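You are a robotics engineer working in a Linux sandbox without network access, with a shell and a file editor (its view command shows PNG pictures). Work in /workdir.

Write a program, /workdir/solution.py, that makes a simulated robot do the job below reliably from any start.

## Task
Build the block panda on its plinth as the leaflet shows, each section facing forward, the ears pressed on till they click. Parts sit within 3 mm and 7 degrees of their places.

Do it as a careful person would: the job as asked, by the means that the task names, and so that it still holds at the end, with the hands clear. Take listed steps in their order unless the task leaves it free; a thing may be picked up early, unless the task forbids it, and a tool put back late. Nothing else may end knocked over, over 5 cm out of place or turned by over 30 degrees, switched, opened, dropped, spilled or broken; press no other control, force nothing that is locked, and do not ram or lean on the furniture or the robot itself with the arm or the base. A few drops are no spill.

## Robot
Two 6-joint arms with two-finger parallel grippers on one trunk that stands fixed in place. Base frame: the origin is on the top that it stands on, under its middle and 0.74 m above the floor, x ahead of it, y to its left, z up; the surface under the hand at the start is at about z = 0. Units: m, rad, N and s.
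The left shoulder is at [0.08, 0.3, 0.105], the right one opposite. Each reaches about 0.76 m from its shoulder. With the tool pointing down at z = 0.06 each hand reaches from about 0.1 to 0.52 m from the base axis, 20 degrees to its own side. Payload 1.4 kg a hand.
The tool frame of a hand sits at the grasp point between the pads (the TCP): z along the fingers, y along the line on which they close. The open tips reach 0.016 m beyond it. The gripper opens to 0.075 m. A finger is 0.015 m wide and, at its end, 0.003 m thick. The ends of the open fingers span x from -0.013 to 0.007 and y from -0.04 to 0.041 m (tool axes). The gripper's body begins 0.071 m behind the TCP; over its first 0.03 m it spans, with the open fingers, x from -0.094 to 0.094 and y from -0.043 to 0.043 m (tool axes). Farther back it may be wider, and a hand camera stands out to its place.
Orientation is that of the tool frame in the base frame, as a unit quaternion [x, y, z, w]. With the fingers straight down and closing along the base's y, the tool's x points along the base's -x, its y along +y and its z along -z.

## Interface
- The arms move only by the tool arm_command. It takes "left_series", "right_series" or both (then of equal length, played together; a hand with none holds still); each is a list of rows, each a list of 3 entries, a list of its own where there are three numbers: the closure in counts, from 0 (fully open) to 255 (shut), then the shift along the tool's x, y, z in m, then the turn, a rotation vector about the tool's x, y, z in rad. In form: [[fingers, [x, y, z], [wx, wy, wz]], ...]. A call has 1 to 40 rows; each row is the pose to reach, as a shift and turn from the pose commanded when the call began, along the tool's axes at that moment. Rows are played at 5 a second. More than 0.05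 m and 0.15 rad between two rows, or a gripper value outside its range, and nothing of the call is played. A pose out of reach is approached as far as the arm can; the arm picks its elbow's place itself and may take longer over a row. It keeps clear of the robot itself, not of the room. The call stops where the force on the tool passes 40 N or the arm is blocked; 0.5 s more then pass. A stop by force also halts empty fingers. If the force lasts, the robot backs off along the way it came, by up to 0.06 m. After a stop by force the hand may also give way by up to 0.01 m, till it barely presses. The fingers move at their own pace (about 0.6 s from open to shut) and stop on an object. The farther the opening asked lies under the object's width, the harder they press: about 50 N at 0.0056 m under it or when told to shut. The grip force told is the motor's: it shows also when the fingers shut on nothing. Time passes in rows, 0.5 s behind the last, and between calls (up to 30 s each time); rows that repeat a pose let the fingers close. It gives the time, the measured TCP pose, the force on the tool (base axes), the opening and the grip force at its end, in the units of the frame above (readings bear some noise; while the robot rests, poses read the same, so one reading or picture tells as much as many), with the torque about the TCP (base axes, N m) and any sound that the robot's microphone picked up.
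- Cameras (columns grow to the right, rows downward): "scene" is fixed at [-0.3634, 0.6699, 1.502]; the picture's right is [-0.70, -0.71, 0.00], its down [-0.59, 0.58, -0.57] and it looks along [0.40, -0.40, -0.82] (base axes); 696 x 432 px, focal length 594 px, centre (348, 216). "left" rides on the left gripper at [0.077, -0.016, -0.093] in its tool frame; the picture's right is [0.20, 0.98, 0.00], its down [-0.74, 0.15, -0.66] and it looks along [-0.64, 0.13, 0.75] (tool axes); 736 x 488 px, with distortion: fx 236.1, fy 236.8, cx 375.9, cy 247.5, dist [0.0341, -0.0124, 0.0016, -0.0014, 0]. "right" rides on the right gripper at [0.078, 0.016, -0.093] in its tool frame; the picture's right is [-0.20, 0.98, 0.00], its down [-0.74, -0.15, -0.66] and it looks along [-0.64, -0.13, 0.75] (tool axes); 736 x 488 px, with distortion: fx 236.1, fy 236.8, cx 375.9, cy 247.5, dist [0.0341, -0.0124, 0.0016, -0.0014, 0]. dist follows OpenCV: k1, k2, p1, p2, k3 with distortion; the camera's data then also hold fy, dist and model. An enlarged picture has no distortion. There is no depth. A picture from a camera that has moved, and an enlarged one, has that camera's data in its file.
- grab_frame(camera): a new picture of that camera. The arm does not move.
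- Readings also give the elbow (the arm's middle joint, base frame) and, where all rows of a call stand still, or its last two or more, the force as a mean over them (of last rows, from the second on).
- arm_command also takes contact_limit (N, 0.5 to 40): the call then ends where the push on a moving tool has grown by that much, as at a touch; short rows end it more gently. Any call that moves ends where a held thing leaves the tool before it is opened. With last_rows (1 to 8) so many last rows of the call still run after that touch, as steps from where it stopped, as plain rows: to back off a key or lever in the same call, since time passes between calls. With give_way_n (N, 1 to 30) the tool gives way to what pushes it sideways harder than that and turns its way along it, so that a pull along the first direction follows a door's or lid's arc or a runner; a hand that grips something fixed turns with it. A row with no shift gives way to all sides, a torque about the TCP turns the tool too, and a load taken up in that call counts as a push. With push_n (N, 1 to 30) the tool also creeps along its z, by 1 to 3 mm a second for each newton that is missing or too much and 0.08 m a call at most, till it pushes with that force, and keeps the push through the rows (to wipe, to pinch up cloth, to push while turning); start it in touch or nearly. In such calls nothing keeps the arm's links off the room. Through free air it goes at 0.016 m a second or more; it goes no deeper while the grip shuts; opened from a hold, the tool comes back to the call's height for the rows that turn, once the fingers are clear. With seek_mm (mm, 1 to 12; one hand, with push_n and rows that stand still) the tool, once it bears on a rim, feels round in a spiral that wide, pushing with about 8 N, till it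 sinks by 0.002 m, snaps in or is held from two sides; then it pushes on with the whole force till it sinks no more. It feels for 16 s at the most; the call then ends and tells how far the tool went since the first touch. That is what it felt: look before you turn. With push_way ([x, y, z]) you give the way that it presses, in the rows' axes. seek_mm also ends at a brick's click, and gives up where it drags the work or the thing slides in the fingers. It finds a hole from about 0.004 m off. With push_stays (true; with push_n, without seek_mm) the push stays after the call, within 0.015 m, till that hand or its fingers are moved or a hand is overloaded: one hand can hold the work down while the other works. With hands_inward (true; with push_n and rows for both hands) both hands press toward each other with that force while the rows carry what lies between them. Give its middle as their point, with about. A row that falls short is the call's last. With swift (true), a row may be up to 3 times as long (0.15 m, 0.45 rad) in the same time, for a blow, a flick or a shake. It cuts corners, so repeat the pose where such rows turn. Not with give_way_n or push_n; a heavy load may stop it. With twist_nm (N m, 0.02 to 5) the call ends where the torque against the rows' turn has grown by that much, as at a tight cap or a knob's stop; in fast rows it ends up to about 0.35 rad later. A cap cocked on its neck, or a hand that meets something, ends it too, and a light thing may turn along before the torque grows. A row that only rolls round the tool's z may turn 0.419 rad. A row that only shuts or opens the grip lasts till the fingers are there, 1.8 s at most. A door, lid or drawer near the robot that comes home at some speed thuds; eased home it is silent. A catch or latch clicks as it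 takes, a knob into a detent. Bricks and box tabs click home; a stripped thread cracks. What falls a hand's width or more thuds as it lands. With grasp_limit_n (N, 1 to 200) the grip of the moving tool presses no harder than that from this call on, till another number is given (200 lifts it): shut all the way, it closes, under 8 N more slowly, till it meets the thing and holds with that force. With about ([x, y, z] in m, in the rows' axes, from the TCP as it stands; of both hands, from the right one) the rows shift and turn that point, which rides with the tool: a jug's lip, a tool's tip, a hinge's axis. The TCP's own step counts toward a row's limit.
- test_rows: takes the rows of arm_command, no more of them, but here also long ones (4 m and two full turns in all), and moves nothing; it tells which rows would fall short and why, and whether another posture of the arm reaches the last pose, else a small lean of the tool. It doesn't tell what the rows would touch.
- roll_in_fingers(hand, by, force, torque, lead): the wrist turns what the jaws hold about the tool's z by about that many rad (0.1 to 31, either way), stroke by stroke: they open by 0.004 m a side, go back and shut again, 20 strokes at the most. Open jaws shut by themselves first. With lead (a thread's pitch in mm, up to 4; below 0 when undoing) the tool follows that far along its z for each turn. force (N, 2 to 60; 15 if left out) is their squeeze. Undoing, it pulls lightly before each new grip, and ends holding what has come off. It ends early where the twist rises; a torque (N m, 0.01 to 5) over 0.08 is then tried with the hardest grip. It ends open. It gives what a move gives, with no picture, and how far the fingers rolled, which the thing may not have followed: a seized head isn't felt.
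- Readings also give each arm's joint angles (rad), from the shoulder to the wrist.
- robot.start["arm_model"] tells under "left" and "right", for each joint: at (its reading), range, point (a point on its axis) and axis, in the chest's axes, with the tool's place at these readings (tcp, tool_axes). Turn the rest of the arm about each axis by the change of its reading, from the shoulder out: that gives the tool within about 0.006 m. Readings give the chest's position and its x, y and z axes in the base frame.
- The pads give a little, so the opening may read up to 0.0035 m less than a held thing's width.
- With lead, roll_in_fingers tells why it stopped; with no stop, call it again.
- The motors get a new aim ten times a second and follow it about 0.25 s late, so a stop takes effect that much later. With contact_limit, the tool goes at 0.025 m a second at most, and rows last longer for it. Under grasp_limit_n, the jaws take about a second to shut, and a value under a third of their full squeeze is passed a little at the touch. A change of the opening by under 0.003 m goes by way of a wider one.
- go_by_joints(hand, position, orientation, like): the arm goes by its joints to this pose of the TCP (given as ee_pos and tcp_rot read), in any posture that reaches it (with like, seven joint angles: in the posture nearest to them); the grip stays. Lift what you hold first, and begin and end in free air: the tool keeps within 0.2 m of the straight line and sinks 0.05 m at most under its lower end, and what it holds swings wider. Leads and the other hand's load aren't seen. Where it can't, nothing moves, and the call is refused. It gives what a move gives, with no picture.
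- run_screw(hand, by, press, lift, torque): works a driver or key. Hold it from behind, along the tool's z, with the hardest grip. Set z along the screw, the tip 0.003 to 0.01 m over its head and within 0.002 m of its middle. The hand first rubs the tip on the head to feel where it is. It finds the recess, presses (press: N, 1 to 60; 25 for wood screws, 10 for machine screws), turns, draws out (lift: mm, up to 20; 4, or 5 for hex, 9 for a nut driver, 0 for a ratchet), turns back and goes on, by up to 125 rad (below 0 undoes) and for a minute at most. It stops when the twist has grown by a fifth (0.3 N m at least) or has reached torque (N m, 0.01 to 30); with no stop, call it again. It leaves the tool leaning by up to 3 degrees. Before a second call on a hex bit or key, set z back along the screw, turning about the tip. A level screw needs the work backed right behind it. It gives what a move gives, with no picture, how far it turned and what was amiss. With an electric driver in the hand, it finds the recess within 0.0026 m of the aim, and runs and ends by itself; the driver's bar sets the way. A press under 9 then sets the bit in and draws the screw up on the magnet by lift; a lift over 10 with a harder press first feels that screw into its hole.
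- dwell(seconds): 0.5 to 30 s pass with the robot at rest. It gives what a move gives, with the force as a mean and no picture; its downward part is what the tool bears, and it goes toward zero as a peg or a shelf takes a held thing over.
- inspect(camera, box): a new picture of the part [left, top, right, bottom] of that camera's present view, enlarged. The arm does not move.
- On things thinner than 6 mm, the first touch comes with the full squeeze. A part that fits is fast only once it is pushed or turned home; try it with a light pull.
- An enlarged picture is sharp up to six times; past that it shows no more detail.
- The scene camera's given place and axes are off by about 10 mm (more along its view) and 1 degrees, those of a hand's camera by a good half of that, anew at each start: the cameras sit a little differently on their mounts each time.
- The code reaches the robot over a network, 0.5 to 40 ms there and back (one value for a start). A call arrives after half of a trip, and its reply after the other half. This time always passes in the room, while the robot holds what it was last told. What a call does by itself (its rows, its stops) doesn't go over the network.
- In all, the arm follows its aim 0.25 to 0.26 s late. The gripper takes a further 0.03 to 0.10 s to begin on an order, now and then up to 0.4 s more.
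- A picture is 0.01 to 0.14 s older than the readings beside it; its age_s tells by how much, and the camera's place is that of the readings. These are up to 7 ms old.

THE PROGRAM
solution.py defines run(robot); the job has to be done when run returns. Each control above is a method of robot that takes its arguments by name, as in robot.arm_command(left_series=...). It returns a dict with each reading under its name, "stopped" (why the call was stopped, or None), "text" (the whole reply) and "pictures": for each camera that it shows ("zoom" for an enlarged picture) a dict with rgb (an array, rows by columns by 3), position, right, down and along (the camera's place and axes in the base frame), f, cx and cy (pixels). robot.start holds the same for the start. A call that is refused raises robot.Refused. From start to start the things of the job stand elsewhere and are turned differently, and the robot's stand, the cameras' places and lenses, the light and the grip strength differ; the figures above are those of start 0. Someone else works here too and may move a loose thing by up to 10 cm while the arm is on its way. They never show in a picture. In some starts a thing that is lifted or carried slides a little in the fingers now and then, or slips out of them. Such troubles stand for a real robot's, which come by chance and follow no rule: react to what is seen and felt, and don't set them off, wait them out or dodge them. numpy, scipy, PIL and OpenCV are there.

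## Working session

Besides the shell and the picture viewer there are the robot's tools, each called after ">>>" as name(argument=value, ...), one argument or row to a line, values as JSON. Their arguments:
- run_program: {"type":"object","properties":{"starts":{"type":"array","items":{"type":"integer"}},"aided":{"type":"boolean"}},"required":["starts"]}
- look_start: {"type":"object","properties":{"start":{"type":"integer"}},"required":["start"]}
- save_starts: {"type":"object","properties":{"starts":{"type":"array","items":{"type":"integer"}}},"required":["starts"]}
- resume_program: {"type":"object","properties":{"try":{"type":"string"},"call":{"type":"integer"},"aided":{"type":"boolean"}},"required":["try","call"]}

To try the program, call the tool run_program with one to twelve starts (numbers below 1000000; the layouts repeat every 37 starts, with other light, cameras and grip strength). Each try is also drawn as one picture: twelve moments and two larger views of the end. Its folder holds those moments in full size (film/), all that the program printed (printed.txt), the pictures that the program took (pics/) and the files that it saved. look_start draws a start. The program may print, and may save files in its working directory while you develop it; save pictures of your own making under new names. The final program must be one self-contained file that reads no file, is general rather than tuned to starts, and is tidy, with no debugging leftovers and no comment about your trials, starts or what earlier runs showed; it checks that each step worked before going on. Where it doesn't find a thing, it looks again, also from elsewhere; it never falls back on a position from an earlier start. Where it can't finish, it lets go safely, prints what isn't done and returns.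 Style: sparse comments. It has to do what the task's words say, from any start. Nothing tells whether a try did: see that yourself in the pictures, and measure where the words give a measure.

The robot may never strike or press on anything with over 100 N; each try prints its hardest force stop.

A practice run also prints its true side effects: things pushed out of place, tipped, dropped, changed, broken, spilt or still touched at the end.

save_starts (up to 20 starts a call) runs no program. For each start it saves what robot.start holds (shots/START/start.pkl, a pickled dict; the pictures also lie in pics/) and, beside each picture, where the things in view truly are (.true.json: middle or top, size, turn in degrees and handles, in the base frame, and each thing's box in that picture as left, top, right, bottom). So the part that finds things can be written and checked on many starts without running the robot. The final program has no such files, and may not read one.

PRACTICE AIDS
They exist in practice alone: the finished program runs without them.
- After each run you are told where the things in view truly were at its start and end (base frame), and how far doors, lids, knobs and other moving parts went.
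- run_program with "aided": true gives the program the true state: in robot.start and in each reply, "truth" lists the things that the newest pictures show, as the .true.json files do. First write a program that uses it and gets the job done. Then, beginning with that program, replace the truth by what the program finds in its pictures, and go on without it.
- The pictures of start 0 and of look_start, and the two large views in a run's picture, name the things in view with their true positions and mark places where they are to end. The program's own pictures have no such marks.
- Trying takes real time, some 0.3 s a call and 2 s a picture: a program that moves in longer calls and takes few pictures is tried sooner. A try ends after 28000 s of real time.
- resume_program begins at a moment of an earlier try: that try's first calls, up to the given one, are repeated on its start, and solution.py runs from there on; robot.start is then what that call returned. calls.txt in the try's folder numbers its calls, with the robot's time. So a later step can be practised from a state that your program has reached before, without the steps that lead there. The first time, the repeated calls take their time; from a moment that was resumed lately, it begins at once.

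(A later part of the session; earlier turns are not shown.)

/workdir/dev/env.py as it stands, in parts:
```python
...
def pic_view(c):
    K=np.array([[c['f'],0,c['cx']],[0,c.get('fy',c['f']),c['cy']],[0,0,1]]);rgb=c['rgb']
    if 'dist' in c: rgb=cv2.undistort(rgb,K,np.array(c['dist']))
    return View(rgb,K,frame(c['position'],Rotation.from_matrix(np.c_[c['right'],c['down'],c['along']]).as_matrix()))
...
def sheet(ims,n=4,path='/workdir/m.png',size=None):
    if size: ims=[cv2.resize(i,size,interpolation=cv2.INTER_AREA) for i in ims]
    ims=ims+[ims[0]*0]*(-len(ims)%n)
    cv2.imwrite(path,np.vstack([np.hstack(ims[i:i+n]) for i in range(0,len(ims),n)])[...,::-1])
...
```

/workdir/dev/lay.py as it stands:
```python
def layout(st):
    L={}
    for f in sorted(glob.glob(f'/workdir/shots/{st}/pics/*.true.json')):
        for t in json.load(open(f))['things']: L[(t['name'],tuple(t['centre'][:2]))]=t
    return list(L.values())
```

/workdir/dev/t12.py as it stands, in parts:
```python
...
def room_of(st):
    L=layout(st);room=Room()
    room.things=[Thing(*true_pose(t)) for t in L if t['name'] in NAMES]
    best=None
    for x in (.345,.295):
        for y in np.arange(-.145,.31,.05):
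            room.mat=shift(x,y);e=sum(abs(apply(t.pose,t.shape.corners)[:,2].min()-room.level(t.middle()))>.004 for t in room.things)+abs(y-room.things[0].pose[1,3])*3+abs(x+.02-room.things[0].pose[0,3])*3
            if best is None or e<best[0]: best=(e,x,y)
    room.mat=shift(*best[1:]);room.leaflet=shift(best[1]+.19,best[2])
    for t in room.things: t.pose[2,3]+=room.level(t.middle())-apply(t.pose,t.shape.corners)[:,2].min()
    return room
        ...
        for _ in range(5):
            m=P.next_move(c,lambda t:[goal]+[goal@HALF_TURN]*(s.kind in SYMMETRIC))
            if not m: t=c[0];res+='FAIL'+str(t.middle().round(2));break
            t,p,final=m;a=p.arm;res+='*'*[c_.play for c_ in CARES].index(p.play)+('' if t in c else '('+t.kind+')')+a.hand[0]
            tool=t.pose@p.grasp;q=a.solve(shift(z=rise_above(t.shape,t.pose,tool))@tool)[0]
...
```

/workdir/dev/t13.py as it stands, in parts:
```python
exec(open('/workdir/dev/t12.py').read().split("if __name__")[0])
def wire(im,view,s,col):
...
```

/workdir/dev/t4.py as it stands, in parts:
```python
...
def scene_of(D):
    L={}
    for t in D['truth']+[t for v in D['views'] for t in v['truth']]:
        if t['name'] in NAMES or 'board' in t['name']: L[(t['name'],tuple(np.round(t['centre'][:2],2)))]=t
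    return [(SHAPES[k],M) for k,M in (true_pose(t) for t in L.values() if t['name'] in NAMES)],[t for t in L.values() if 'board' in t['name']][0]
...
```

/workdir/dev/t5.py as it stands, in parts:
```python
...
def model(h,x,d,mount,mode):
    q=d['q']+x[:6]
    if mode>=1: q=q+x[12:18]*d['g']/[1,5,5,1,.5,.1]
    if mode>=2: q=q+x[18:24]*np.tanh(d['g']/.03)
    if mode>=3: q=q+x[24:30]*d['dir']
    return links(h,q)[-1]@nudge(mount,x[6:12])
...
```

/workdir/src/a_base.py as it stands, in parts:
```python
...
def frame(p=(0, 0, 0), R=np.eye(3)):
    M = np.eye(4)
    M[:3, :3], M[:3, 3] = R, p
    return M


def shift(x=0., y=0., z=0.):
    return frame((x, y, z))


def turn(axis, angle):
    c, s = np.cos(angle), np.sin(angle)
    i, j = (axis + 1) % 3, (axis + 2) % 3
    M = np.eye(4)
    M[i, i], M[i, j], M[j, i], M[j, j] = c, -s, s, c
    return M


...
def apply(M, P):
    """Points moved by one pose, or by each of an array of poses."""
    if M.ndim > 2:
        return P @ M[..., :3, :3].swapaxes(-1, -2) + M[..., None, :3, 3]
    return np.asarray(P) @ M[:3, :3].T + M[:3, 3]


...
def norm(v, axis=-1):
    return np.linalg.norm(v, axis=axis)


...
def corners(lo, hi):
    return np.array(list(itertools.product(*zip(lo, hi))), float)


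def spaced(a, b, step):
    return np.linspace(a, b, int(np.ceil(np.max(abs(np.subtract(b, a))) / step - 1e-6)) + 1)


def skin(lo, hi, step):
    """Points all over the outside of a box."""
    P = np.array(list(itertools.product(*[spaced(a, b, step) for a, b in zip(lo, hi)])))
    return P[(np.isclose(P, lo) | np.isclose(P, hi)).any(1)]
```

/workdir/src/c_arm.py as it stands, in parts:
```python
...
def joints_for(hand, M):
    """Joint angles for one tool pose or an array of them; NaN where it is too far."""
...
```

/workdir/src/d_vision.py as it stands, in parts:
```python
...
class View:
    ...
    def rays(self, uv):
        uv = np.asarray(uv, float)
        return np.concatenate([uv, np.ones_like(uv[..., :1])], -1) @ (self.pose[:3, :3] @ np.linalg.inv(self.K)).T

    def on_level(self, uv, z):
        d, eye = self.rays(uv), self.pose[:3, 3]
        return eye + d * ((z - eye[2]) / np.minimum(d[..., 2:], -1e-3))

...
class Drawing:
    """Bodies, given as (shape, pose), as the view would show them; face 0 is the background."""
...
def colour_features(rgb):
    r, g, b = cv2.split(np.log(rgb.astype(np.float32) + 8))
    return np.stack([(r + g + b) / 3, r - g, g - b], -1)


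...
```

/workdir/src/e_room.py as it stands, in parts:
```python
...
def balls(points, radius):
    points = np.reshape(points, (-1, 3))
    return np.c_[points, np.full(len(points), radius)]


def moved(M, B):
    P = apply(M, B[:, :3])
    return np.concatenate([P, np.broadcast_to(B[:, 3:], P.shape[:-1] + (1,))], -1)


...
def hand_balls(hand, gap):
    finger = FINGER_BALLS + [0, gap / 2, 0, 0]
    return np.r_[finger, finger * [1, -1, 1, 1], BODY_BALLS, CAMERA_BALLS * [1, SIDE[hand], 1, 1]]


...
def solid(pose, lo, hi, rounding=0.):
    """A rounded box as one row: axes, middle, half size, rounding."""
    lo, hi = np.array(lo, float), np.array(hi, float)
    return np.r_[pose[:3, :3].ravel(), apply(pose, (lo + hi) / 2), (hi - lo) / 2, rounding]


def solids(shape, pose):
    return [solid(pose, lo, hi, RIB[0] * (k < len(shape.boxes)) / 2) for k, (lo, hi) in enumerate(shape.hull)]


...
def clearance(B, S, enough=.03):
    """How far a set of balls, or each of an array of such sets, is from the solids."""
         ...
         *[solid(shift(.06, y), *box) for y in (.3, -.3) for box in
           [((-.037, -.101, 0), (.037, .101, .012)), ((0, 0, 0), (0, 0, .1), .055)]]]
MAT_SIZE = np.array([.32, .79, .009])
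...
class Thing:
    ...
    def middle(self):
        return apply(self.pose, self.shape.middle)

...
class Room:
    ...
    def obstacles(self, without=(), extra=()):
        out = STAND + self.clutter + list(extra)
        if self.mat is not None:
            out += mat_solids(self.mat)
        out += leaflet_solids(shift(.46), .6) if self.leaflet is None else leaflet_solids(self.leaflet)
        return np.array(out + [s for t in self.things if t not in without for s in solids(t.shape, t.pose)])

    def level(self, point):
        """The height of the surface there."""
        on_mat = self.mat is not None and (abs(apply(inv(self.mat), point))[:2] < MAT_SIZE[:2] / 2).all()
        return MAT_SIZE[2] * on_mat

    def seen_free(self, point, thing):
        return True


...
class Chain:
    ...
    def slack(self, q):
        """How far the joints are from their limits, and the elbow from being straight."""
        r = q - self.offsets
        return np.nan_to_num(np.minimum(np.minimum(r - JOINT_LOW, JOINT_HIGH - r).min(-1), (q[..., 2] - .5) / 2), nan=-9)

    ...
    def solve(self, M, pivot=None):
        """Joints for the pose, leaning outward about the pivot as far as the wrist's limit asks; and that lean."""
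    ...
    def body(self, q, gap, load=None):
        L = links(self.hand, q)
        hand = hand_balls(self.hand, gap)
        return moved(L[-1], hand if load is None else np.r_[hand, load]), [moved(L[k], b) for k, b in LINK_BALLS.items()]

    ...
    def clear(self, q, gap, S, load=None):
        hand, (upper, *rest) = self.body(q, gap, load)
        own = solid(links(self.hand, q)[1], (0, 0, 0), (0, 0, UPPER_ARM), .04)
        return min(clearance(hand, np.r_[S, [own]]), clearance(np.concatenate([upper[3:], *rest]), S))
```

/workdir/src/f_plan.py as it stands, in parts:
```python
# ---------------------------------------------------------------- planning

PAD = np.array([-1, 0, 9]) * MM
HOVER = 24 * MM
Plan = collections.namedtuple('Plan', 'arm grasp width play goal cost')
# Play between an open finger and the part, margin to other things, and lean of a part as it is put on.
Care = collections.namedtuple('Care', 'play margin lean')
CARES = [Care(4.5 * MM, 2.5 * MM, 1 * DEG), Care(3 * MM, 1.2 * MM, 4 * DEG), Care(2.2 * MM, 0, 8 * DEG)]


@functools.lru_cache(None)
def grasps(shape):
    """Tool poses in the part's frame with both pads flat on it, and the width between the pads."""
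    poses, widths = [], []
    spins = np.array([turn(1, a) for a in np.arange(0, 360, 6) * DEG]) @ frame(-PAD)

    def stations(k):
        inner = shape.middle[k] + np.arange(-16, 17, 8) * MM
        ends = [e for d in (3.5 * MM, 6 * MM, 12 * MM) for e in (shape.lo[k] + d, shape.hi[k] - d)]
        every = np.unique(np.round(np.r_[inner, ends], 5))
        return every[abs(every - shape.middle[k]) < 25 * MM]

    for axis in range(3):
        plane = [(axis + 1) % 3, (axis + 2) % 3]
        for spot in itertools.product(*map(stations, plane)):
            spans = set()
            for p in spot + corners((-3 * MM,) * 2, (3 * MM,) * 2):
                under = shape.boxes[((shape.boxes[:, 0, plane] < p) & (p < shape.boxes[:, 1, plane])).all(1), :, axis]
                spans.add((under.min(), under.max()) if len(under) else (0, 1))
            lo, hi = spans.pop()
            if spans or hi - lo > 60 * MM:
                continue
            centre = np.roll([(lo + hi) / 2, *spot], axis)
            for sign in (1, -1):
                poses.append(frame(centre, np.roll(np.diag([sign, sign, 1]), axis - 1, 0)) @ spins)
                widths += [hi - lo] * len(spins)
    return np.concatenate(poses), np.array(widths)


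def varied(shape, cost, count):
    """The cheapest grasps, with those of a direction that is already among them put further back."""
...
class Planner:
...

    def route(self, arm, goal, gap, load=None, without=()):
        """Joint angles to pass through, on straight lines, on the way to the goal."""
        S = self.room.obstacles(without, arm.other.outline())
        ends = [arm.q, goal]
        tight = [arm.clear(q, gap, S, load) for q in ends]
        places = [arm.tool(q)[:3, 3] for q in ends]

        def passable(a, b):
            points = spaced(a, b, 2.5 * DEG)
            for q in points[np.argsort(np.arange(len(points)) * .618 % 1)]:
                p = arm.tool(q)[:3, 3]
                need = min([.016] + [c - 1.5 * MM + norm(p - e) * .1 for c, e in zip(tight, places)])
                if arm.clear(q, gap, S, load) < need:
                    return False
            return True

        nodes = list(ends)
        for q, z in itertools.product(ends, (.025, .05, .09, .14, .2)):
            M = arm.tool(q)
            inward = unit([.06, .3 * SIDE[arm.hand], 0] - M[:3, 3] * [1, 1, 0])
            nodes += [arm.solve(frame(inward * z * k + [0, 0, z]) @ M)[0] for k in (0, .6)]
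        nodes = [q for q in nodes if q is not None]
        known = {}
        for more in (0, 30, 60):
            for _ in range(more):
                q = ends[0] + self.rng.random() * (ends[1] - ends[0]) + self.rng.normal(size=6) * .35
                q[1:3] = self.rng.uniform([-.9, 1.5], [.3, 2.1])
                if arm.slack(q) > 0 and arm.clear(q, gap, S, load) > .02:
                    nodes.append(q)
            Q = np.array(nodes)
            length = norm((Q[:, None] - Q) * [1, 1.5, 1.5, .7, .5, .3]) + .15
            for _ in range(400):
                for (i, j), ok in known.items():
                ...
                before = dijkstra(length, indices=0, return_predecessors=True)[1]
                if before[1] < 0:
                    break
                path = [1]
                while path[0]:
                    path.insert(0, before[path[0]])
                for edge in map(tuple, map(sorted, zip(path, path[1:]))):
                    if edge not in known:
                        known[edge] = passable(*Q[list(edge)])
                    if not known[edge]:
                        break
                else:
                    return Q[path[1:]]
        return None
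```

View /workdir/m.png

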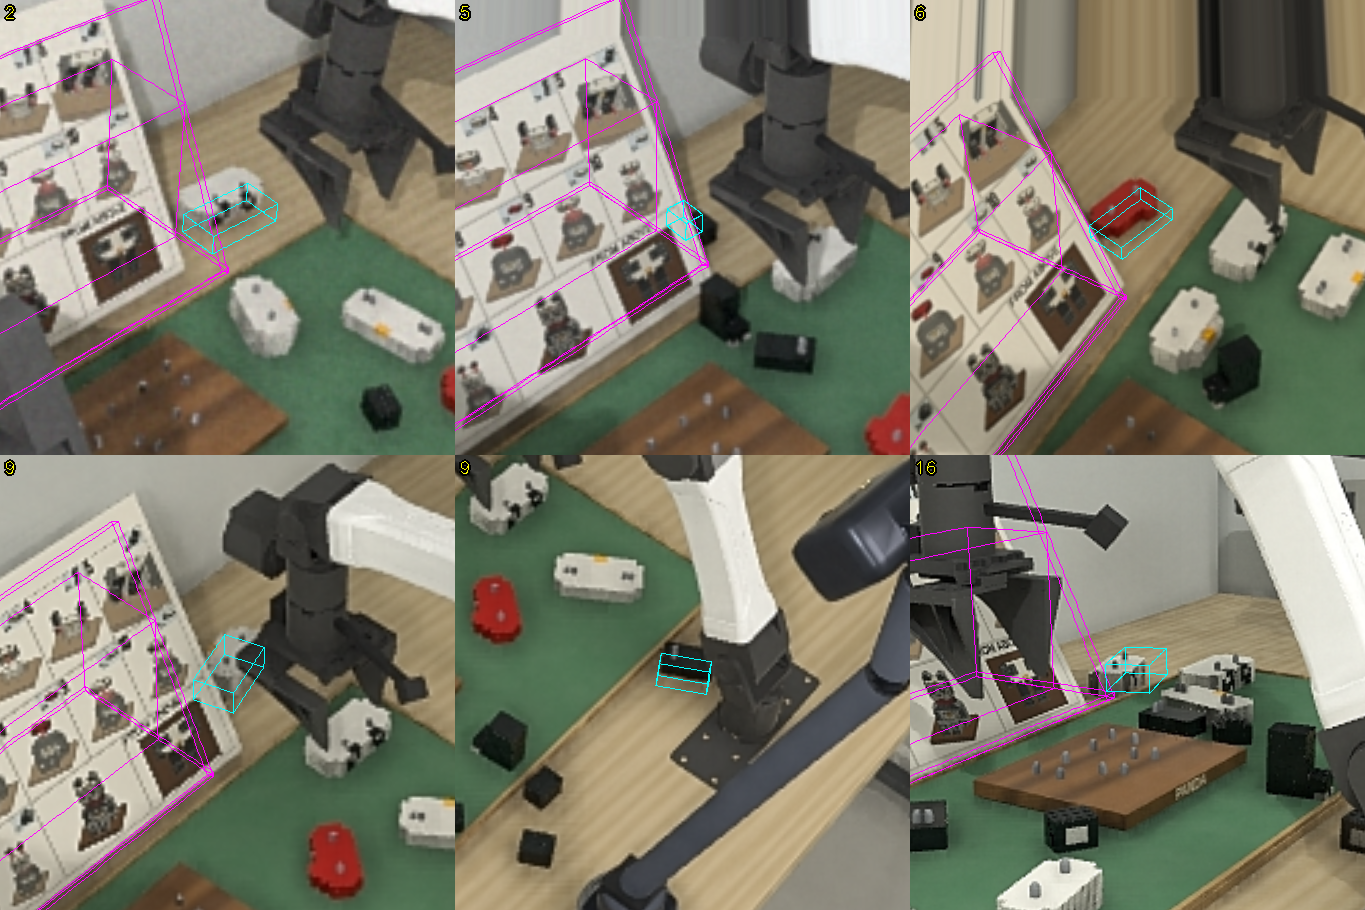

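```bash
cd /workdir; python - <<'E'
old=open('src/f_plan.py').read()
route=old[old.index('    def route('):]
s='''# ---------------------------------------------------------------- planning

PAD = np.array([-1, 0, 9]) * MM
HOVER = 24 * MM
HOLD = np.dtype([('pose', float, (4, 4)), ('width', float), ('cost', float)])
Plan = collections.namedtuple('Plan', 'thing arm hold care goal final cost')
# The play between an open finger and the part, the margin to other things, how far a part may lean
# as it is put on, and whether the pads may meet it askew.
Care = collections.namedtuple('Care', 'play margin lean askew')
CARES = [Care(4.5 * MM, 2.5 * MM, 1 * DEG, False), Care(3 * MM, 1.2 * MM, 4 * DEG, False),
         Care(3 * MM, 1.5 * MM, 4 * DEG, True), Care(2.2 * MM, 0, 8 * DEG, False), Care(2.2 * MM, -1 * MM, 8 * DEG, True)]


def holds_of(poses, widths):
    holds = np.zeros(len(poses), HOLD)
    holds['pose'], holds['width'] = poses, widths
    return holds


def spans(shape, G, points):
    """Where lines along the closing axis, through these points of the tool, enter and leave the part."""
    way = G[:, None, :3, 1] + 1e-12
    start = apply(G, points)
    enter, leave = np.full(start.shape[:2], 1.), np.full(start.shape[:2], -1.)
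    for lo, hi in shape.boxes:
        a, b = (lo - start) / way, (hi - start) / way
        a, b = np.minimum(a, b).max(2), np.maximum(a, b).min(2)
        enter, leave = np.where(a < b, np.minimum(enter, a), enter), np.where(a < b, np.maximum(leave, b), leave)
    return enter, leave


@functools.lru_cache(None)
def grasps(shape, askew=False):
    """Tool poses in the part's frame at which both pads meet it, and the width between the pads."""
    def stations(k):
        inner = shape.middle[k] + np.arange(-24, 25, 8) * MM
        ends = [e for d in (3.5 * MM, 6 * MM, 12 * MM) for e in (shape.lo[k] + d, shape.hi[k] - d)]
        every = np.unique(np.round(np.r_[inner, ends], 5))
        return every[abs(every - shape.middle[k]) < 25 * MM]

    if askew:
        rng = np.random.default_rng(0)
        G = rng.choice(grasps(shape)['pose'], 120000)
        way, angle = rng.uniform(0, 2 * np.pi, len(G)), rng.uniform(6, 32, len(G)) * DEG
        skew = np.tile(frame(PAD), (len(G), 1, 1))
        skew[:, :3, :3] = Rotation.from_rotvec(np.c_[np.cos(way), 0 * way, np.sin(way)] * angle[:, None]).as_matrix()
        skew[:, :3, 3] += rng.uniform(-4, 4, (len(G), 3)) * MM
        G = G @ skew @ frame(-PAD)
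        enter, leave = spans(shape, G, np.array([[0, 0, 12], [-5, 0, 15], [5, 0, 15], [5, 0, 0], [-20, 0, 0]]) * MM)
        lo, hi = enter.min(1), leave.max(1)
        keep = (enter[:, 0] < lo + 7 * MM) & (leave[:, 0] > hi - 7 * MM) & (hi - lo < 66 * MM)
    else:
        G = np.array([frame(np.roll([0, *spot], k), np.roll(np.diag([sign, sign, 1]), k - 1, 0)) for k in range(3)
                      for spot in itertools.product(stations((k + 1) % 3), stations((k + 2) % 3)) for sign in (1, -1)])
        enter, leave = spans(shape, G, corners((-3 * MM,) * 3, (3 * MM,) * 3) * [1, 0, 1])
        lo, hi = enter.min(1), leave.max(1)
        keep = (np.ptp(enter, axis=1) < 1e-6) & (np.ptp(leave, axis=1) < 1e-6) & (lo < hi) & (hi - lo < 60 * MM)
    G, lo, hi = G[keep], lo[keep], hi[keep]
    G[:, :3, 3] += G[:, :3, 1] * ((lo + hi) / 2)[:, None]
    if askew:
        holds = holds_of(G, np.ceil((hi - lo) / (2 * MM)) * 2 * MM)
        holds['cost'] = angle[keep] / (6 * DEG)
        return holds
    spins = np.array([turn(1, a) for a in np.arange(0, 360, 6) * DEG]) @ frame(-PAD)
    return holds_of((G[:, None] @ spins).reshape(-1, 4, 4), np.repeat(np.round(hi - lo, 5), len(spins)))


def varied(holds, count):
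    """The cheapest holds, with those of a direction that is already among them put further back."""
    holds = holds[np.argsort(holds['cost'])]
    used, rank = collections.Counter(), []
    for cost, key in zip(holds['cost'], map(tuple, np.round(holds['pose'][:, :3, 1:3] * 3).reshape(-1, 6))):
        rank.append(cost + .7 * used[key])
        used[key] += 1
    return holds[np.argsort(rank)[:count]]


def tilt_of(M):
    """How far the tool is tilted from straight down, counted positive with the camera on the low side."""
    return np.arctan2(-M[..., 2, 0], -M[..., 2, 2])


def rise_above(shape, pose, tool):
    """The lift that takes the finger tips well over the part."""
    return apply(pose, shape.corners)[:, 2].max() - tool[2, 3] + 30 * MM


def rated(holds, shape, pose):
    """Holds near the part's middle, deep enough and with the camera looking past it, are the best."""
    holds = holds.copy()
    M = pose @ holds['pose']
    pad = apply(M, PAD[None])[:, 0]
    aside = pad - apply(pose, shape.middle)
    depth = apply(pose, corners(shape.lo, shape.hi))[:, 2].max() - pad[:, 2]
    holds['cost'] += norm(aside[:, :2]) / (12 * MM) + 3 * np.exp(-depth / (5 * MM)) + (tilt_of(M) / DEG - 18) ** 2 / 600
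    return holds


class Planner:
    def __init__(self, room, arms):
        self.room, self.arms = room, arms
        self.rng = np.random.default_rng(0)

    def sift(self, arm, thing, pose, holds, care, final=False, without=()):
        """Those holds with which the arm can have the part at that pose, with the cost of it added."""
        M = pose @ holds['pose']
        k = (abs(M[:, 2, 1]) < .6) & (M[:, 2, 2] < -.3)
        holds, M = holds[k], M[k]
        low, high = (joints_for(arm.hand, shift(z=z) @ M) for z in (6 * MM, HOVER))
        lean = arm.lean(low) * .7
        low[:, 3] = high[:, 3] = np.minimum(low[:, 3], 1)
        slack = np.minimum(arm.slack(low), arm.slack(high))
        k = (slack > 3 * DEG) & (lean <= care.lean * final)
        holds, M = holds[k], M[k]
        holds['cost'] += lean[k] / DEG + 6 * np.exp(-slack[k] / (6 * DEG))
        S = self.room.obstacles((thing, *without))
        free = np.zeros(len(M))
        for width in np.unique(holds['width']):
            B = hand_balls(arm.hand, width + 2 * care.play)
            same = np.flatnonzero(holds['width'] == width)
            for sample in (B[::-9], B):
                if len(same):
                    free[same] = clearance(moved(M[same], sample), S, 8 * MM)
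                    same = same[free[same] > care.margin]
        holds['cost'] += 6 * np.exp(-free / (2.5 * MM))
        return holds[free > care.margin]

    def passes(self, arm, thing, pose, hold, care, without=()):
        """Whether the open hand can go straight down to that hold, and up from it."""
        S, own = self.room.obstacles((thing, *without)), np.array(solids(thing.shape, pose))
        tool, gap = pose @ hold['pose'], hold['width'] + 2 * care.play
        for z in spaced(0, rise_above(thing.shape, pose, tool), 12 * MM):
            q, lean = arm.solve(shift(z=z) @ tool)
            if q is None or lean > care.lean + z * 4 or arm.clear(q, gap, S) < care.margin - .3 * MM:
                return False
            if clearance(arm.body(q, gap)[0], own) < care.play / 2 - 1 * MM:
                return False
        return True

    def usable(self, thing, poses, care, final=False, without=()):
        """For each arm that has any, the best holds of the part at one of these poses."""
        found = {}
        for arm in self.arms:
            holds = [h for pose in poses for h in varied(rated(self.sift(
                arm, thing, pose, grasps(thing.shape, care.askew and not final), care, final, without), thing.shape, pose), 80)
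                if self.passes(arm, thing, pose, h, care, without)]
            if holds:
                found[arm] = np.array(holds)
        return found

    def direct(self, thing, goals, care):
        """The best way to one of the goals with a single grasp."""
        plans = []
        for arm in self.arms if not care.askew else ():
            takes = self.sift(arm, thing, thing.pose, grasps(thing.shape), care)
            for goal in goals:
                holds = varied(rated(self.sift(arm, thing, goal, takes, care, True), thing.shape, goal), 100)
                plans += [Plan(thing, arm, h, care, goal, True, h['cost']) for h in holds]
        return next((p for p in sorted(plans, key=lambda p: p.cost)
                     if all(self.passes(p.arm, thing, M, p.hold, care) for M in (thing.pose, p.goal))), None)

    def resting_places(self, thing, avoid):
        """Upright poses in free spots of the table, the roomy and near ones first."""
        shape = thing.shape
        spots = [(x, y, self.room.level((x, y, 0))) for x in spaced(.08, .48, .02) for y in spaced(-.5, .6, .02)]
        turns = np.array([turn(2, a) @ shift(*-shape.middle[:2]) for a in np.arange(0, 360, 30) * DEG])
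        poses = (np.array([frame(p) for p in spots if self.room.seen_free(p)])[:, None] @ turns).reshape(-1, 4, 4)
        B = moved(poses, balls(skin([*shape.lo[:2], 0], [*shape.hi[:2], 0], .016), 0))
        B[..., 2] = 12 * MM
        S = self.room.obstacles([thing], avoid)
        free = clearance(B, S[S[:, 11] + abs(S[:, 6:9] * S[:, 12:15]).sum(1) + S[:, 15] > 11 * MM], .04)
        cost = 2 * np.exp(-(free - .01) / .012) + norm(poses[:, :3, 3] - thing.middle()) / .25 + self.rng.random(len(free))
        order = np.argsort(cost)
        order = order[free[order] > .011]
        return poses[order], cost[order]

    def by_table(self, thing, goals, care, avoid=(), takes=None):
        """A move to a free spot, from which one of the goals (if there are any) can then be reached."""
        takes = takes or self.usable(thing, [thing.pose], care)
        leaves = self.usable(thing, goals, care, True) if takes and goals else {}
        if not takes or goals and not leaves:
            return None
        poses, costs = self.resting_places(thing, avoid)
        for sets in (takes, leaves) if goals else (takes,):
            reach = np.any([arm.slack(joints_for(arm.hand, poses @ G)) > 10 * DEG
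                            for arm, holds in sets.items() for G in varied(holds, 12)['pose']], 0)
            poses, costs = poses[reach], costs[reach]

        def best_at(pose, sets):
            ranked = [(h['cost'], arm, h) for arm, holds in sets.items() for h in self.sift(arm, thing, pose, holds, care)]
            return next((r for r in sorted(ranked, key=lambda r: r[0])[:8] if self.passes(r[1], thing, pose, r[2], care)), None)

        plans = []
        for pose, cost in zip(poses[:500], costs):
            second = best_at(pose, leaves) if goals else (0,)
            first = second and best_at(pose, takes)
            if first:
                plans.append(Plan(thing, *first[1:], care, pose, False, cost + first[0] + second[0]))
            if len(plans) == 12:
                break
        return min(plans, key=lambda p: p.cost, default=None)

    def clearing(self, thing, care, depth=2):
        """A move that takes away a neighbour which is in the way of every grasp."""
        near = sorted((t for t in self.room.things if t.step is None and t is not thing),
                      key=lambda t: norm(t.middle() - thing.middle()))[:4]
        if self.usable(thing, [thing.pose], care) or not self.usable(thing, [thing.pose], care, without=near):
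            return None
        avoid = [solid(frame(thing.middle()), (0, 0, -.1), (0, 0, .1), .14)]
        for group in [*itertools.combinations(near, 1), *itertools.combinations(near, 2), near]:
            if self.usable(thing, [thing.pose], care, without=group):
                for other in group:
                    plan = self.by_table(other, [], care, avoid) or depth > 1 and self.clearing(other, care, depth - 1)
                    if plan:
                        return plan
        return None

    def next_move(self, parts, goals):
        """The next move toward having one of these parts at one of the goals."""
        for care in CARES:
            for way in (self.direct, self.by_table, lambda t, *_: self.clearing(t, care)):
                plans = list(filter(None, (way(t, goals, care) for t in parts)))
                if plans:
                    return min(plans, key=lambda p: p.cost)
        return None

'''
route=route.replace('''        def passable(a, b):''','''        def passable(a, b, margin):''').replace("need = min([.016] + [c - 1.5 * MM + norm(p - e) * .1 for c, e in zip(tight, places)])","need = min([margin] + [c - 1.5 * MM + norm(p - e) * margin * 6 for c, e in zip(tight, places)])")
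route=route.replace('''        known = {}
        for more in (0, 30, 60):
''','''        for more, margin in ((0, .016), (30, .014), (0, .008), (60, .003)):
            known = {}
''').replace("passable(*Q[list(edge)])","passable(*Q[list(edge)], margin)")
open('src/f_plan.py','w').write(s+route)
s=open('src/e_room.py').read()
s=s.replace("def seen_free(self, point, thing):","def seen_free(self, point):").replace("(q[..., 2] - .5) / 2","(q[..., 2] - .4) / 2")
s=s.replace("((0, 0, 0), (0, 0, .1), .055)]]]","((0, 0, 0), (0, 0, .1), .05)]]]")
open('src/e_room.py','w').write(s)
s=open('dev/t12.py').read()
s=s.replace("m=P.next_move(c,lambda t:[goal]+[goal@HALF_TURN]*(s.kind in SYMMETRIC))","m=p=P.next_move(c,[goal]+[goal@HALF_TURN]*(s.kind in SYMMETRIC))")
s=s.replace("t,p,final=m;a=p.arm;res+='*'*[c_.play for c_ in CARES].index(p.play)","t=p.thing;final=p.final;a=p.arm;res+='*'*CARES.index(p.care)").replace("p.grasp","p.hold['pose']").replace("p.width","p.hold['width']").replace("p.play","p.care.play")
s=s.replace("    for t in room.things: t.pose[2,3]","    if st in (2,9): room.leaflet=shift(.535,{2:-.025,9:-.07}[st])\n    for t in room.things: t.pose[2,3]")
open('dev/t12.py','w').write(s)
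E
timeout 550 python dev/t12.py 0 0 1 2 3 4 5 6 7 8 9 > dev/o1.txt 2>&1 & timeout 550 python dev/t12.py 0 10 11 12 13 14 15 16 17 18 19 > dev/o2.txt 2>&1; wait; cat dev/o1.txt dev/o2.txt
```

```text
 0 l22 r22 r13 l22 r21 l12l13 l33 r31r22 l12 r21 l12 r11r13 r22 r22 l22 12.2
 1 l21 r12 r23 r13 r33 r33 r32 r32 l13 l21r32 l23 r12 r31r22 r32 r33 14.1
 2 l22 l22 l21 r22 r21 l22 l12 r22 l12 r22 l32l42 **r12r13 r22 l23 r43 13.1
 3 l32 l13 l12 r32l23 l32 l13 l22 none l12 l32 l12 l22 l23 l12 l23 7.8
 4 l21 r13 l23 r12r12 r22 r23 l22 r21r21 l32 r22 l22 r12r13 r13 r32 l32 11.7
 5 r22 r22 r13 r22 r23 r23 **r12r12 none l12 r22 r22 r13 r12 r32 l11r33 10.3
 6 r22 r12 l22 r32 l32 r21 l22 none l12 **r12r13 **l32r32 r13 r13 r33 r22 11.8
 7 l23 l21 l13 l13 l32 l11l12 l22 l32 l12 l22 l12 l12 r31l22 l42 l12l13 18.3
 8 r22 r22 r22 l22 r22 l23 l32 r22 l22 r22 r22 r13 r13 r23 none 10.5
 9 r32 **r12r12 l32 r22 l33 **r32r21 r22 r22 l13 r32 l23 r12 r12 l22 r33 13.5
10 l32 l32 l23 l13 l22 l31l32 l22 l12 l12 l22 l12 **r12l33 r11l32 l33 l23 13.4
11 l22 r33l22 l22 r22 l22 l22 l22 l22 l12 l22 l32 r13 r31l32 l22 r11l33 18.8
12 l32 l12 l22 r32 l32 l32 l22 l13 l12 l22 l22 l12 l33 l33 l23 9.3
13 l32 l22 l32 l12l12 l13 l32l23 l22 none l12 *r22l23 l11l12 l12 r21l32 l32l43 l12l32 27.4
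14 l21 r12 l32 r21 r22 l31l32 l22 none l12 r21l22 **l12l22 r21r12 r11r13 l33 l23 18.8
15 l22 r12 r22r32 none r24 l22 l22 l22 l12 r22 l32 r12 r12 r22 l22 12.4
16 l22 **r13l22 l22 l22 l13 l22l22 l32 l22 l12 none l12 l33 l33 l32 l13 15.7
17 l22 r22 r22 l22 r22 l34 r33 r13 l32 r22 l22l22 r23 r32 r22 r52 10.0
18 l22 r13 l22 l22 l13 r22 l22 r12 l13 l22 l13 r13 l33 l23 l23 6.7
19 r22 r22 l21 r11 l22 l22 l21 r12 l22 r13 l12r23 r12 r23 r33 r32 8.6
```

```bash
cd /workdir; cat > dev/labels.py <<'E'
exec(open('/workdir/dev/env.py').read());exec(open('/workdir/dev/t4.py').read().split("if __name__")[0].split('\n',1)[1])
def labels(view,bodies,matxy,hide):
    """class per pixel, -1 unknown"""
    d=Drawing(view,bodies,False);c=d.colour[d.group[d.face]].astype(np.int16)
    h,w=c.shape;uv=np.stack(np.meshgrid(np.arange(w),np.arange(h)),-1);P=view.on_level(uv,.005);x,y=P[...,0]-matxy[0],P[...,1]-matxy[1]
    bg=c==OTHER;c[bg]=-1
    c[bg&(abs(x)<.153)&(abs(y)<.388)]=MAT
    wood=bg&((abs(x)>.18)|(abs(y)>.415))&(P[...,0]>.13)&(P[...,0]<.7)&(y>-.8)&(y<.46)
    # leaflet
    eye=view.pose[:3,3];r=view.rays(uv);t=(matxy[0]+.175-eye[0])/np.where(abs(r[...,0])<1e-6,1e-6,r[...,0]);yy=eye[1]+t*r[...,1]-matxy[1]
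    wood&=~((x>.17)&((abs(yy)<.3)|(abs(y)<.3)))
    c[wood]=WOOD;c[hide]=-1;c[view.valid<1]=-1;c[norm(P-eye)>.7]=-1
    k=np.ones((3,3),np.uint8);c[cv2.dilate(c,k)!=cv2.erode(c,k)]=-1
    near=cv2.dilate((~bg).astype(np.uint8),np.ones((7,7)))>0;c[near&(c>=MAT)]=-1
    close=cv2.dilate((~bg).astype(np.uint8),np.ones((31,31)))>0
    return c,close
if __name__=='__main__':
  X=[];rng=np.random.default_rng(0)
  for st in (3,5,6,14,15,16):
    D=pickle.load(open(f'/workdir/runs/006_start{st}/views.pkl','rb'));cam=pickle.load(open(f'/workdir/dev/cam{st}.pkl','rb'));bodies,b=scene_of(D)
    for v,(C,sig) in zip(D['views'],cam):
        if sig[:3].max()>.6*MM: continue
        view=pic_view(v['pic']);view.pose=C;cv2.fillPoly(view.valid,[np.array([[280,175],[470,175],[700,350],[700,488],[40,488],[40,350]])],0);view.valid[view.rgb.max(2)==0]=0
        c,close=labels(view,bodies,b['centre'],view.valid<1);rgb=cv2.GaussianBlur(view.rgb,(0,0),.6)
        for k in range(8):
            for m in ((c==k,) if k<MAT else ((c==k)&close,(c==k)&~close)):
                p=rgb[m];p=p[rng.permutation(len(p))[:400]];X.append(np.c_[p,np.full(len(p),k),np.full(len(p),st*2+(v['h']=='left'))])
  X=np.concatenate(X);np.save('/workdir/dev/px.npy',X);print(np.bincount(X[:,3]))
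  F=colour_features(X[None,:,:3].astype(np.uint8))[0]
  cols=[(255,255,255),(60,60,255),(255,0,0),(255,255,0),(0,255,255),(255,0,255),(0,255,0),(255,160,60)]
  ims=[]
  for a,b,sa,sb in ((1,0,(-1,2),(2,5.7)),(2,0,(-1,2),(2,5.7)),(1,2,(-.8,.8),(-.5,1))):
    im=np.zeros((500,500,3),np.uint8);k=rng.permutation(len(X))[:150000]
    u=np.clip((F[k,a]-sa[0])/(sa[1]-sa[0])*500,0,499).astype(int);v=np.clip(499-(F[k,b]-sb[0])/(sb[1]-sb[0])*500,0,499).astype(int);im[v,u]=np.array(cols)[X[k,3]];ims.append(im)
  sheet(ims,3)
  for s in np.unique(X[:,4]): print(s,*[np.median(F[(X[:,4]==s)&(X[:,3]==k)],0).round(2) for k in (WHITE,BLACK,BROWN,MAT,WOOD)])
E
python dev/labels.py
```

```text
[ 88525  92623  37632  17341  88541  87087 185600 169517]
6 [5.24 0.06 0.14] [3.63 0.03 0.27] [4.55 0.28 0.38] [ 4.53 -0.26  0.36] [4.98 0.15 0.32]
7 [5.12 0.05 0.13] [3.61 0.   0.18] [4.49 0.33 0.42] [ 4.54 -0.28  0.35] [4.95 0.14 0.3 ]
10 [5.14 0.02 0.06] [ 3.46 -0.02  0.09] [4.48 0.28 0.3 ] [ 4.42 -0.3   0.27] [4.93 0.12 0.23]
11 [5.41 0.03 0.05] [ 3.84 -0.02  0.08] [4.41 0.3  0.34] [ 4.62 -0.28  0.28] [5.19 0.14 0.23]
12 [5.12 0.04 0.12] [ 3.26 -0.15  0.23] [4.34 0.27 0.35] [ 4.4  -0.29  0.33] [4.91 0.13 0.29]
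13 [5.16 0.05 0.12] [ 3.48 -0.04  0.16] [4.43 0.32 0.43] [ 4.52 -0.28  0.34] [5.06 0.14 0.29]
28 [5.11 0.02 0.07] [ 3.32 -0.08  0.12] [4.4  0.28 0.33] [ 4.44 -0.31  0.28] [5.01 0.11 0.24]
29 [5.19 0.04 0.1 ] [ 3.46 -0.06  0.13] [4.48 0.32 0.4 ] [ 4.54 -0.29  0.31] [5.09 0.13 0.26]
30 [5.26 0.01 0.08] [ 3.57 -0.07  0.12] [4.55 0.26 0.32] [ 4.56 -0.31  0.29] [5.07 0.1  0.25]
31 [5.38 0.01 0.08] [ 3.84 -0.04  0.11] [4.54 0.31 0.38] [ 4.65 -0.29  0.31] [5.17 0.13 0.25]
32 [5.06 0.02 0.1 ] [ 3.12 -0.12  0.22] [4.35 0.23 0.31] [ 4.39 -0.32  0.31] [4.91 0.1  0.27]
33 [5.37 0.05 0.09] [ 3.91 -0.04  0.09] [4.72 0.32 0.38] [ 4.72 -0.28  0.3 ] [5.15 0.14 0.25]
```

View /workdir/m.png

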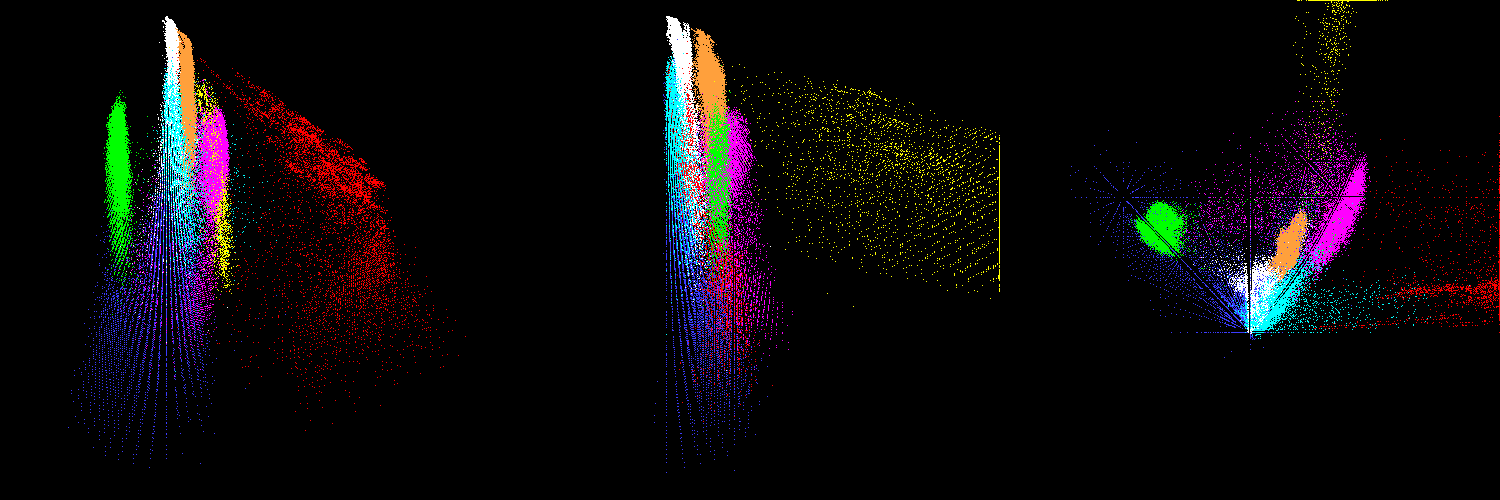

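```bash
cd /workdir; cat > dev/gmm.py <<'E'
exec(open('/workdir/dev/env.py').read())
X=np.concatenate([np.load(f) for f in glob.glob('/workdir/dev/px*.npy')]);rng=np.random.default_rng(0)
RGB=X[:,:3].astype(np.float32);y=X[:,3]
ref={k:np.median(colour_features(RGB[None,y==k])[0],0) for k in (MAT,WOOD)};print(ref)
for s in np.unique(X[:,4]):
    m=X[:,4]==s;F=colour_features(RGB[None,m])[0];d=np.mean([np.median(F[y[m]==k],0)-ref[k] for k in ref if (y[m]==k).any()],0)
    RGB[m]*=np.exp([-d[1],0,d[2]])
F0=colour_features(RGB[None])[0]
F=colour_features(np.minimum(255,RGB*np.exp(rng.normal(size=(len(X),1))*.12+rng.normal(size=(len(X),3))*.007))[None])[0]
K={WHITE:2,BLACK:3,RED:2,YELLOW:1,GREY:1,BROWN:2,MAT:2,WOOD:2};prior={WHITE:1,BLACK:1,RED:.3,YELLOW:.1,GREY:.15,BROWN:1,MAT:2,WOOD:2}
def logp(P,m,C): d=P-m;return -.5*((d@np.linalg.inv(C))*d).sum(1)-.5*np.log(np.linalg.det(C))
rows=[]
for c,k in K.items():
    P=F[y==c];P=P[rng.permutation(len(P))[:40000]].astype(float);r=np.eye(k)[np.minimum((np.argsort(np.argsort(P[:,0]))*k)//len(P),k-1)]
    for it in range(60):
        w=r.sum(0)/len(P);M=[r[:,j]@P/r[:,j].sum() for j in range(k)];C=[((P-M[j]).T*r[:,j])@(P-M[j])/r[:,j].sum()+np.diag([.01,1e-4,1e-4]) for j in range(k)]
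        L=np.stack([w[j]*np.exp(logp(P,M[j],C[j])) for j in range(k)],1);r=L/(L.sum(1,keepdims=True)+.02)
    for j in range(k):
        s=np.sqrt(np.diag(C[j]));R=C[j]/np.outer(s,s);rows.append((c,w[j]*prior[c],*M[j],*s,R[0,1],R[0,2],R[1,2]))
N='WHITE BLACK RED YELLOW GREY BROWN MAT WOOD OTHER'.split()
f=lambda v,n:(('%.'+str(n)+'f')%v).replace('0.','.',1) if abs(round(v,n))<1 else '%.2f'%v
txt='COLOUR_MODEL = np.array([\n'+''.join('    [%s, %s],\n'%(N[r[0]],', '.join(f(v,3 if i in(2,3,5,6) else 2) for i,v in enumerate(r[1:]))) for r in rows)+'    [OTHER, .3, 4.8, 0, .2, 1.2, .8, .8, 0, 0, 0]])\n'
print(txt);open('/workdir/dev/model.txt','w').write(txt);exec(txt)
L=np.zeros((len(F0),9))
for r in COLOUR_MODEL:
    s=r[5:8];R=np.eye(3);R[0,1]=R[1,0]=r[8];R[0,2]=R[2,0]=r[9];R[1,2]=R[2,1]=r[10];L[:,int(r[0])]+=r[1]*np.exp(logp(F0,r[2:5],R*np.outer(s,s)))
L/=L.sum(1,keepdims=True)
for c in range(8): print('%-7s'%N[c],(L[y==c].mean(0)*100).round().astype(int))
E
python dev/gmm.py
```

```text
{6: array([ 4.5165, -0.2912,  0.3065], dtype=float32), 7: array([5.0493, 0.1294, 0.2586], dtype=float32)}
COLOUR_MODEL = np.array([
    [WHITE, .27, 4.43, .025, .141, .33, .040, .031, .12, -.35, .02],
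    [WHITE, .72, 5.25, .033, .082, .24, .020, .029, -.31, -.54, .38],
    [BLACK, .41, 3.03, -.260, .255, .36, .107, .088, .10, -.06, -.71],
    [BLACK, .14, 3.46, .106, .259, .40, .065, .085, -.15, -.30, .66],
    [BLACK, .45, 4.00, -.014, .072, .34, .033, .027, .38, -.11, -.12],
    [RED, .12, 3.60, 1.07, .325, .33, .268, .071, .02, -.29, -.16],
    [RED, .18, 4.50, .923, .118, .29, .235, .035, -.70, -.53, .60],
    [YELLOW, .10, 4.37, .303, 1.54, .38, .045, .514, -.62, -.40, .60],
    [GREY, .15, 4.55, .048, .070, .35, .043, .036, -.30, -.40, .63],
    [BROWN, .15, 3.81, .130, .418, .42, .135, .093, .08, -.40, .49],
    [BROWN, .85, 4.50, .296, .351, .22, .037, .062, .09, .12, .78],
    [MAT, .03, 3.91, -.249, .299, .24, .032, .029, .18, -.05, -.28],
    [MAT, 1.95, 4.50, -.291, .305, .25, .023, .020, -.20, .11, -.47],
    [WOOD, 1.95, 5.02, .129, .258, .23, .017, .026, -.20, -.29, .22],
    [WOOD, .05, 5.42, .051, .221, .14, .039, .038, -.50, -.04, .23],
    [OTHER, .3, 4.8, 0, .2, 1.2, .8, .8, 0, 0, 0]])

WHITE   [94  3  0  0  2  1  0  1  0]
BLACK   [ 4 91  0  0  3  2  1  0  1]
RED     [ 1  0 95  0  0  1  0  0  2]
YELLOW  [ 0  0  0 95  0  1  0  0  3]
GREY    [20 28  1  0 47  2  0  0  2]
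BROWN   [ 0  2  0  0  0 96  0  1  0]
MAT     [ 0  0  0  0  0  1 99  0  0]
WOOD    [  0   0   0   0   0   0   0 100   0]
```

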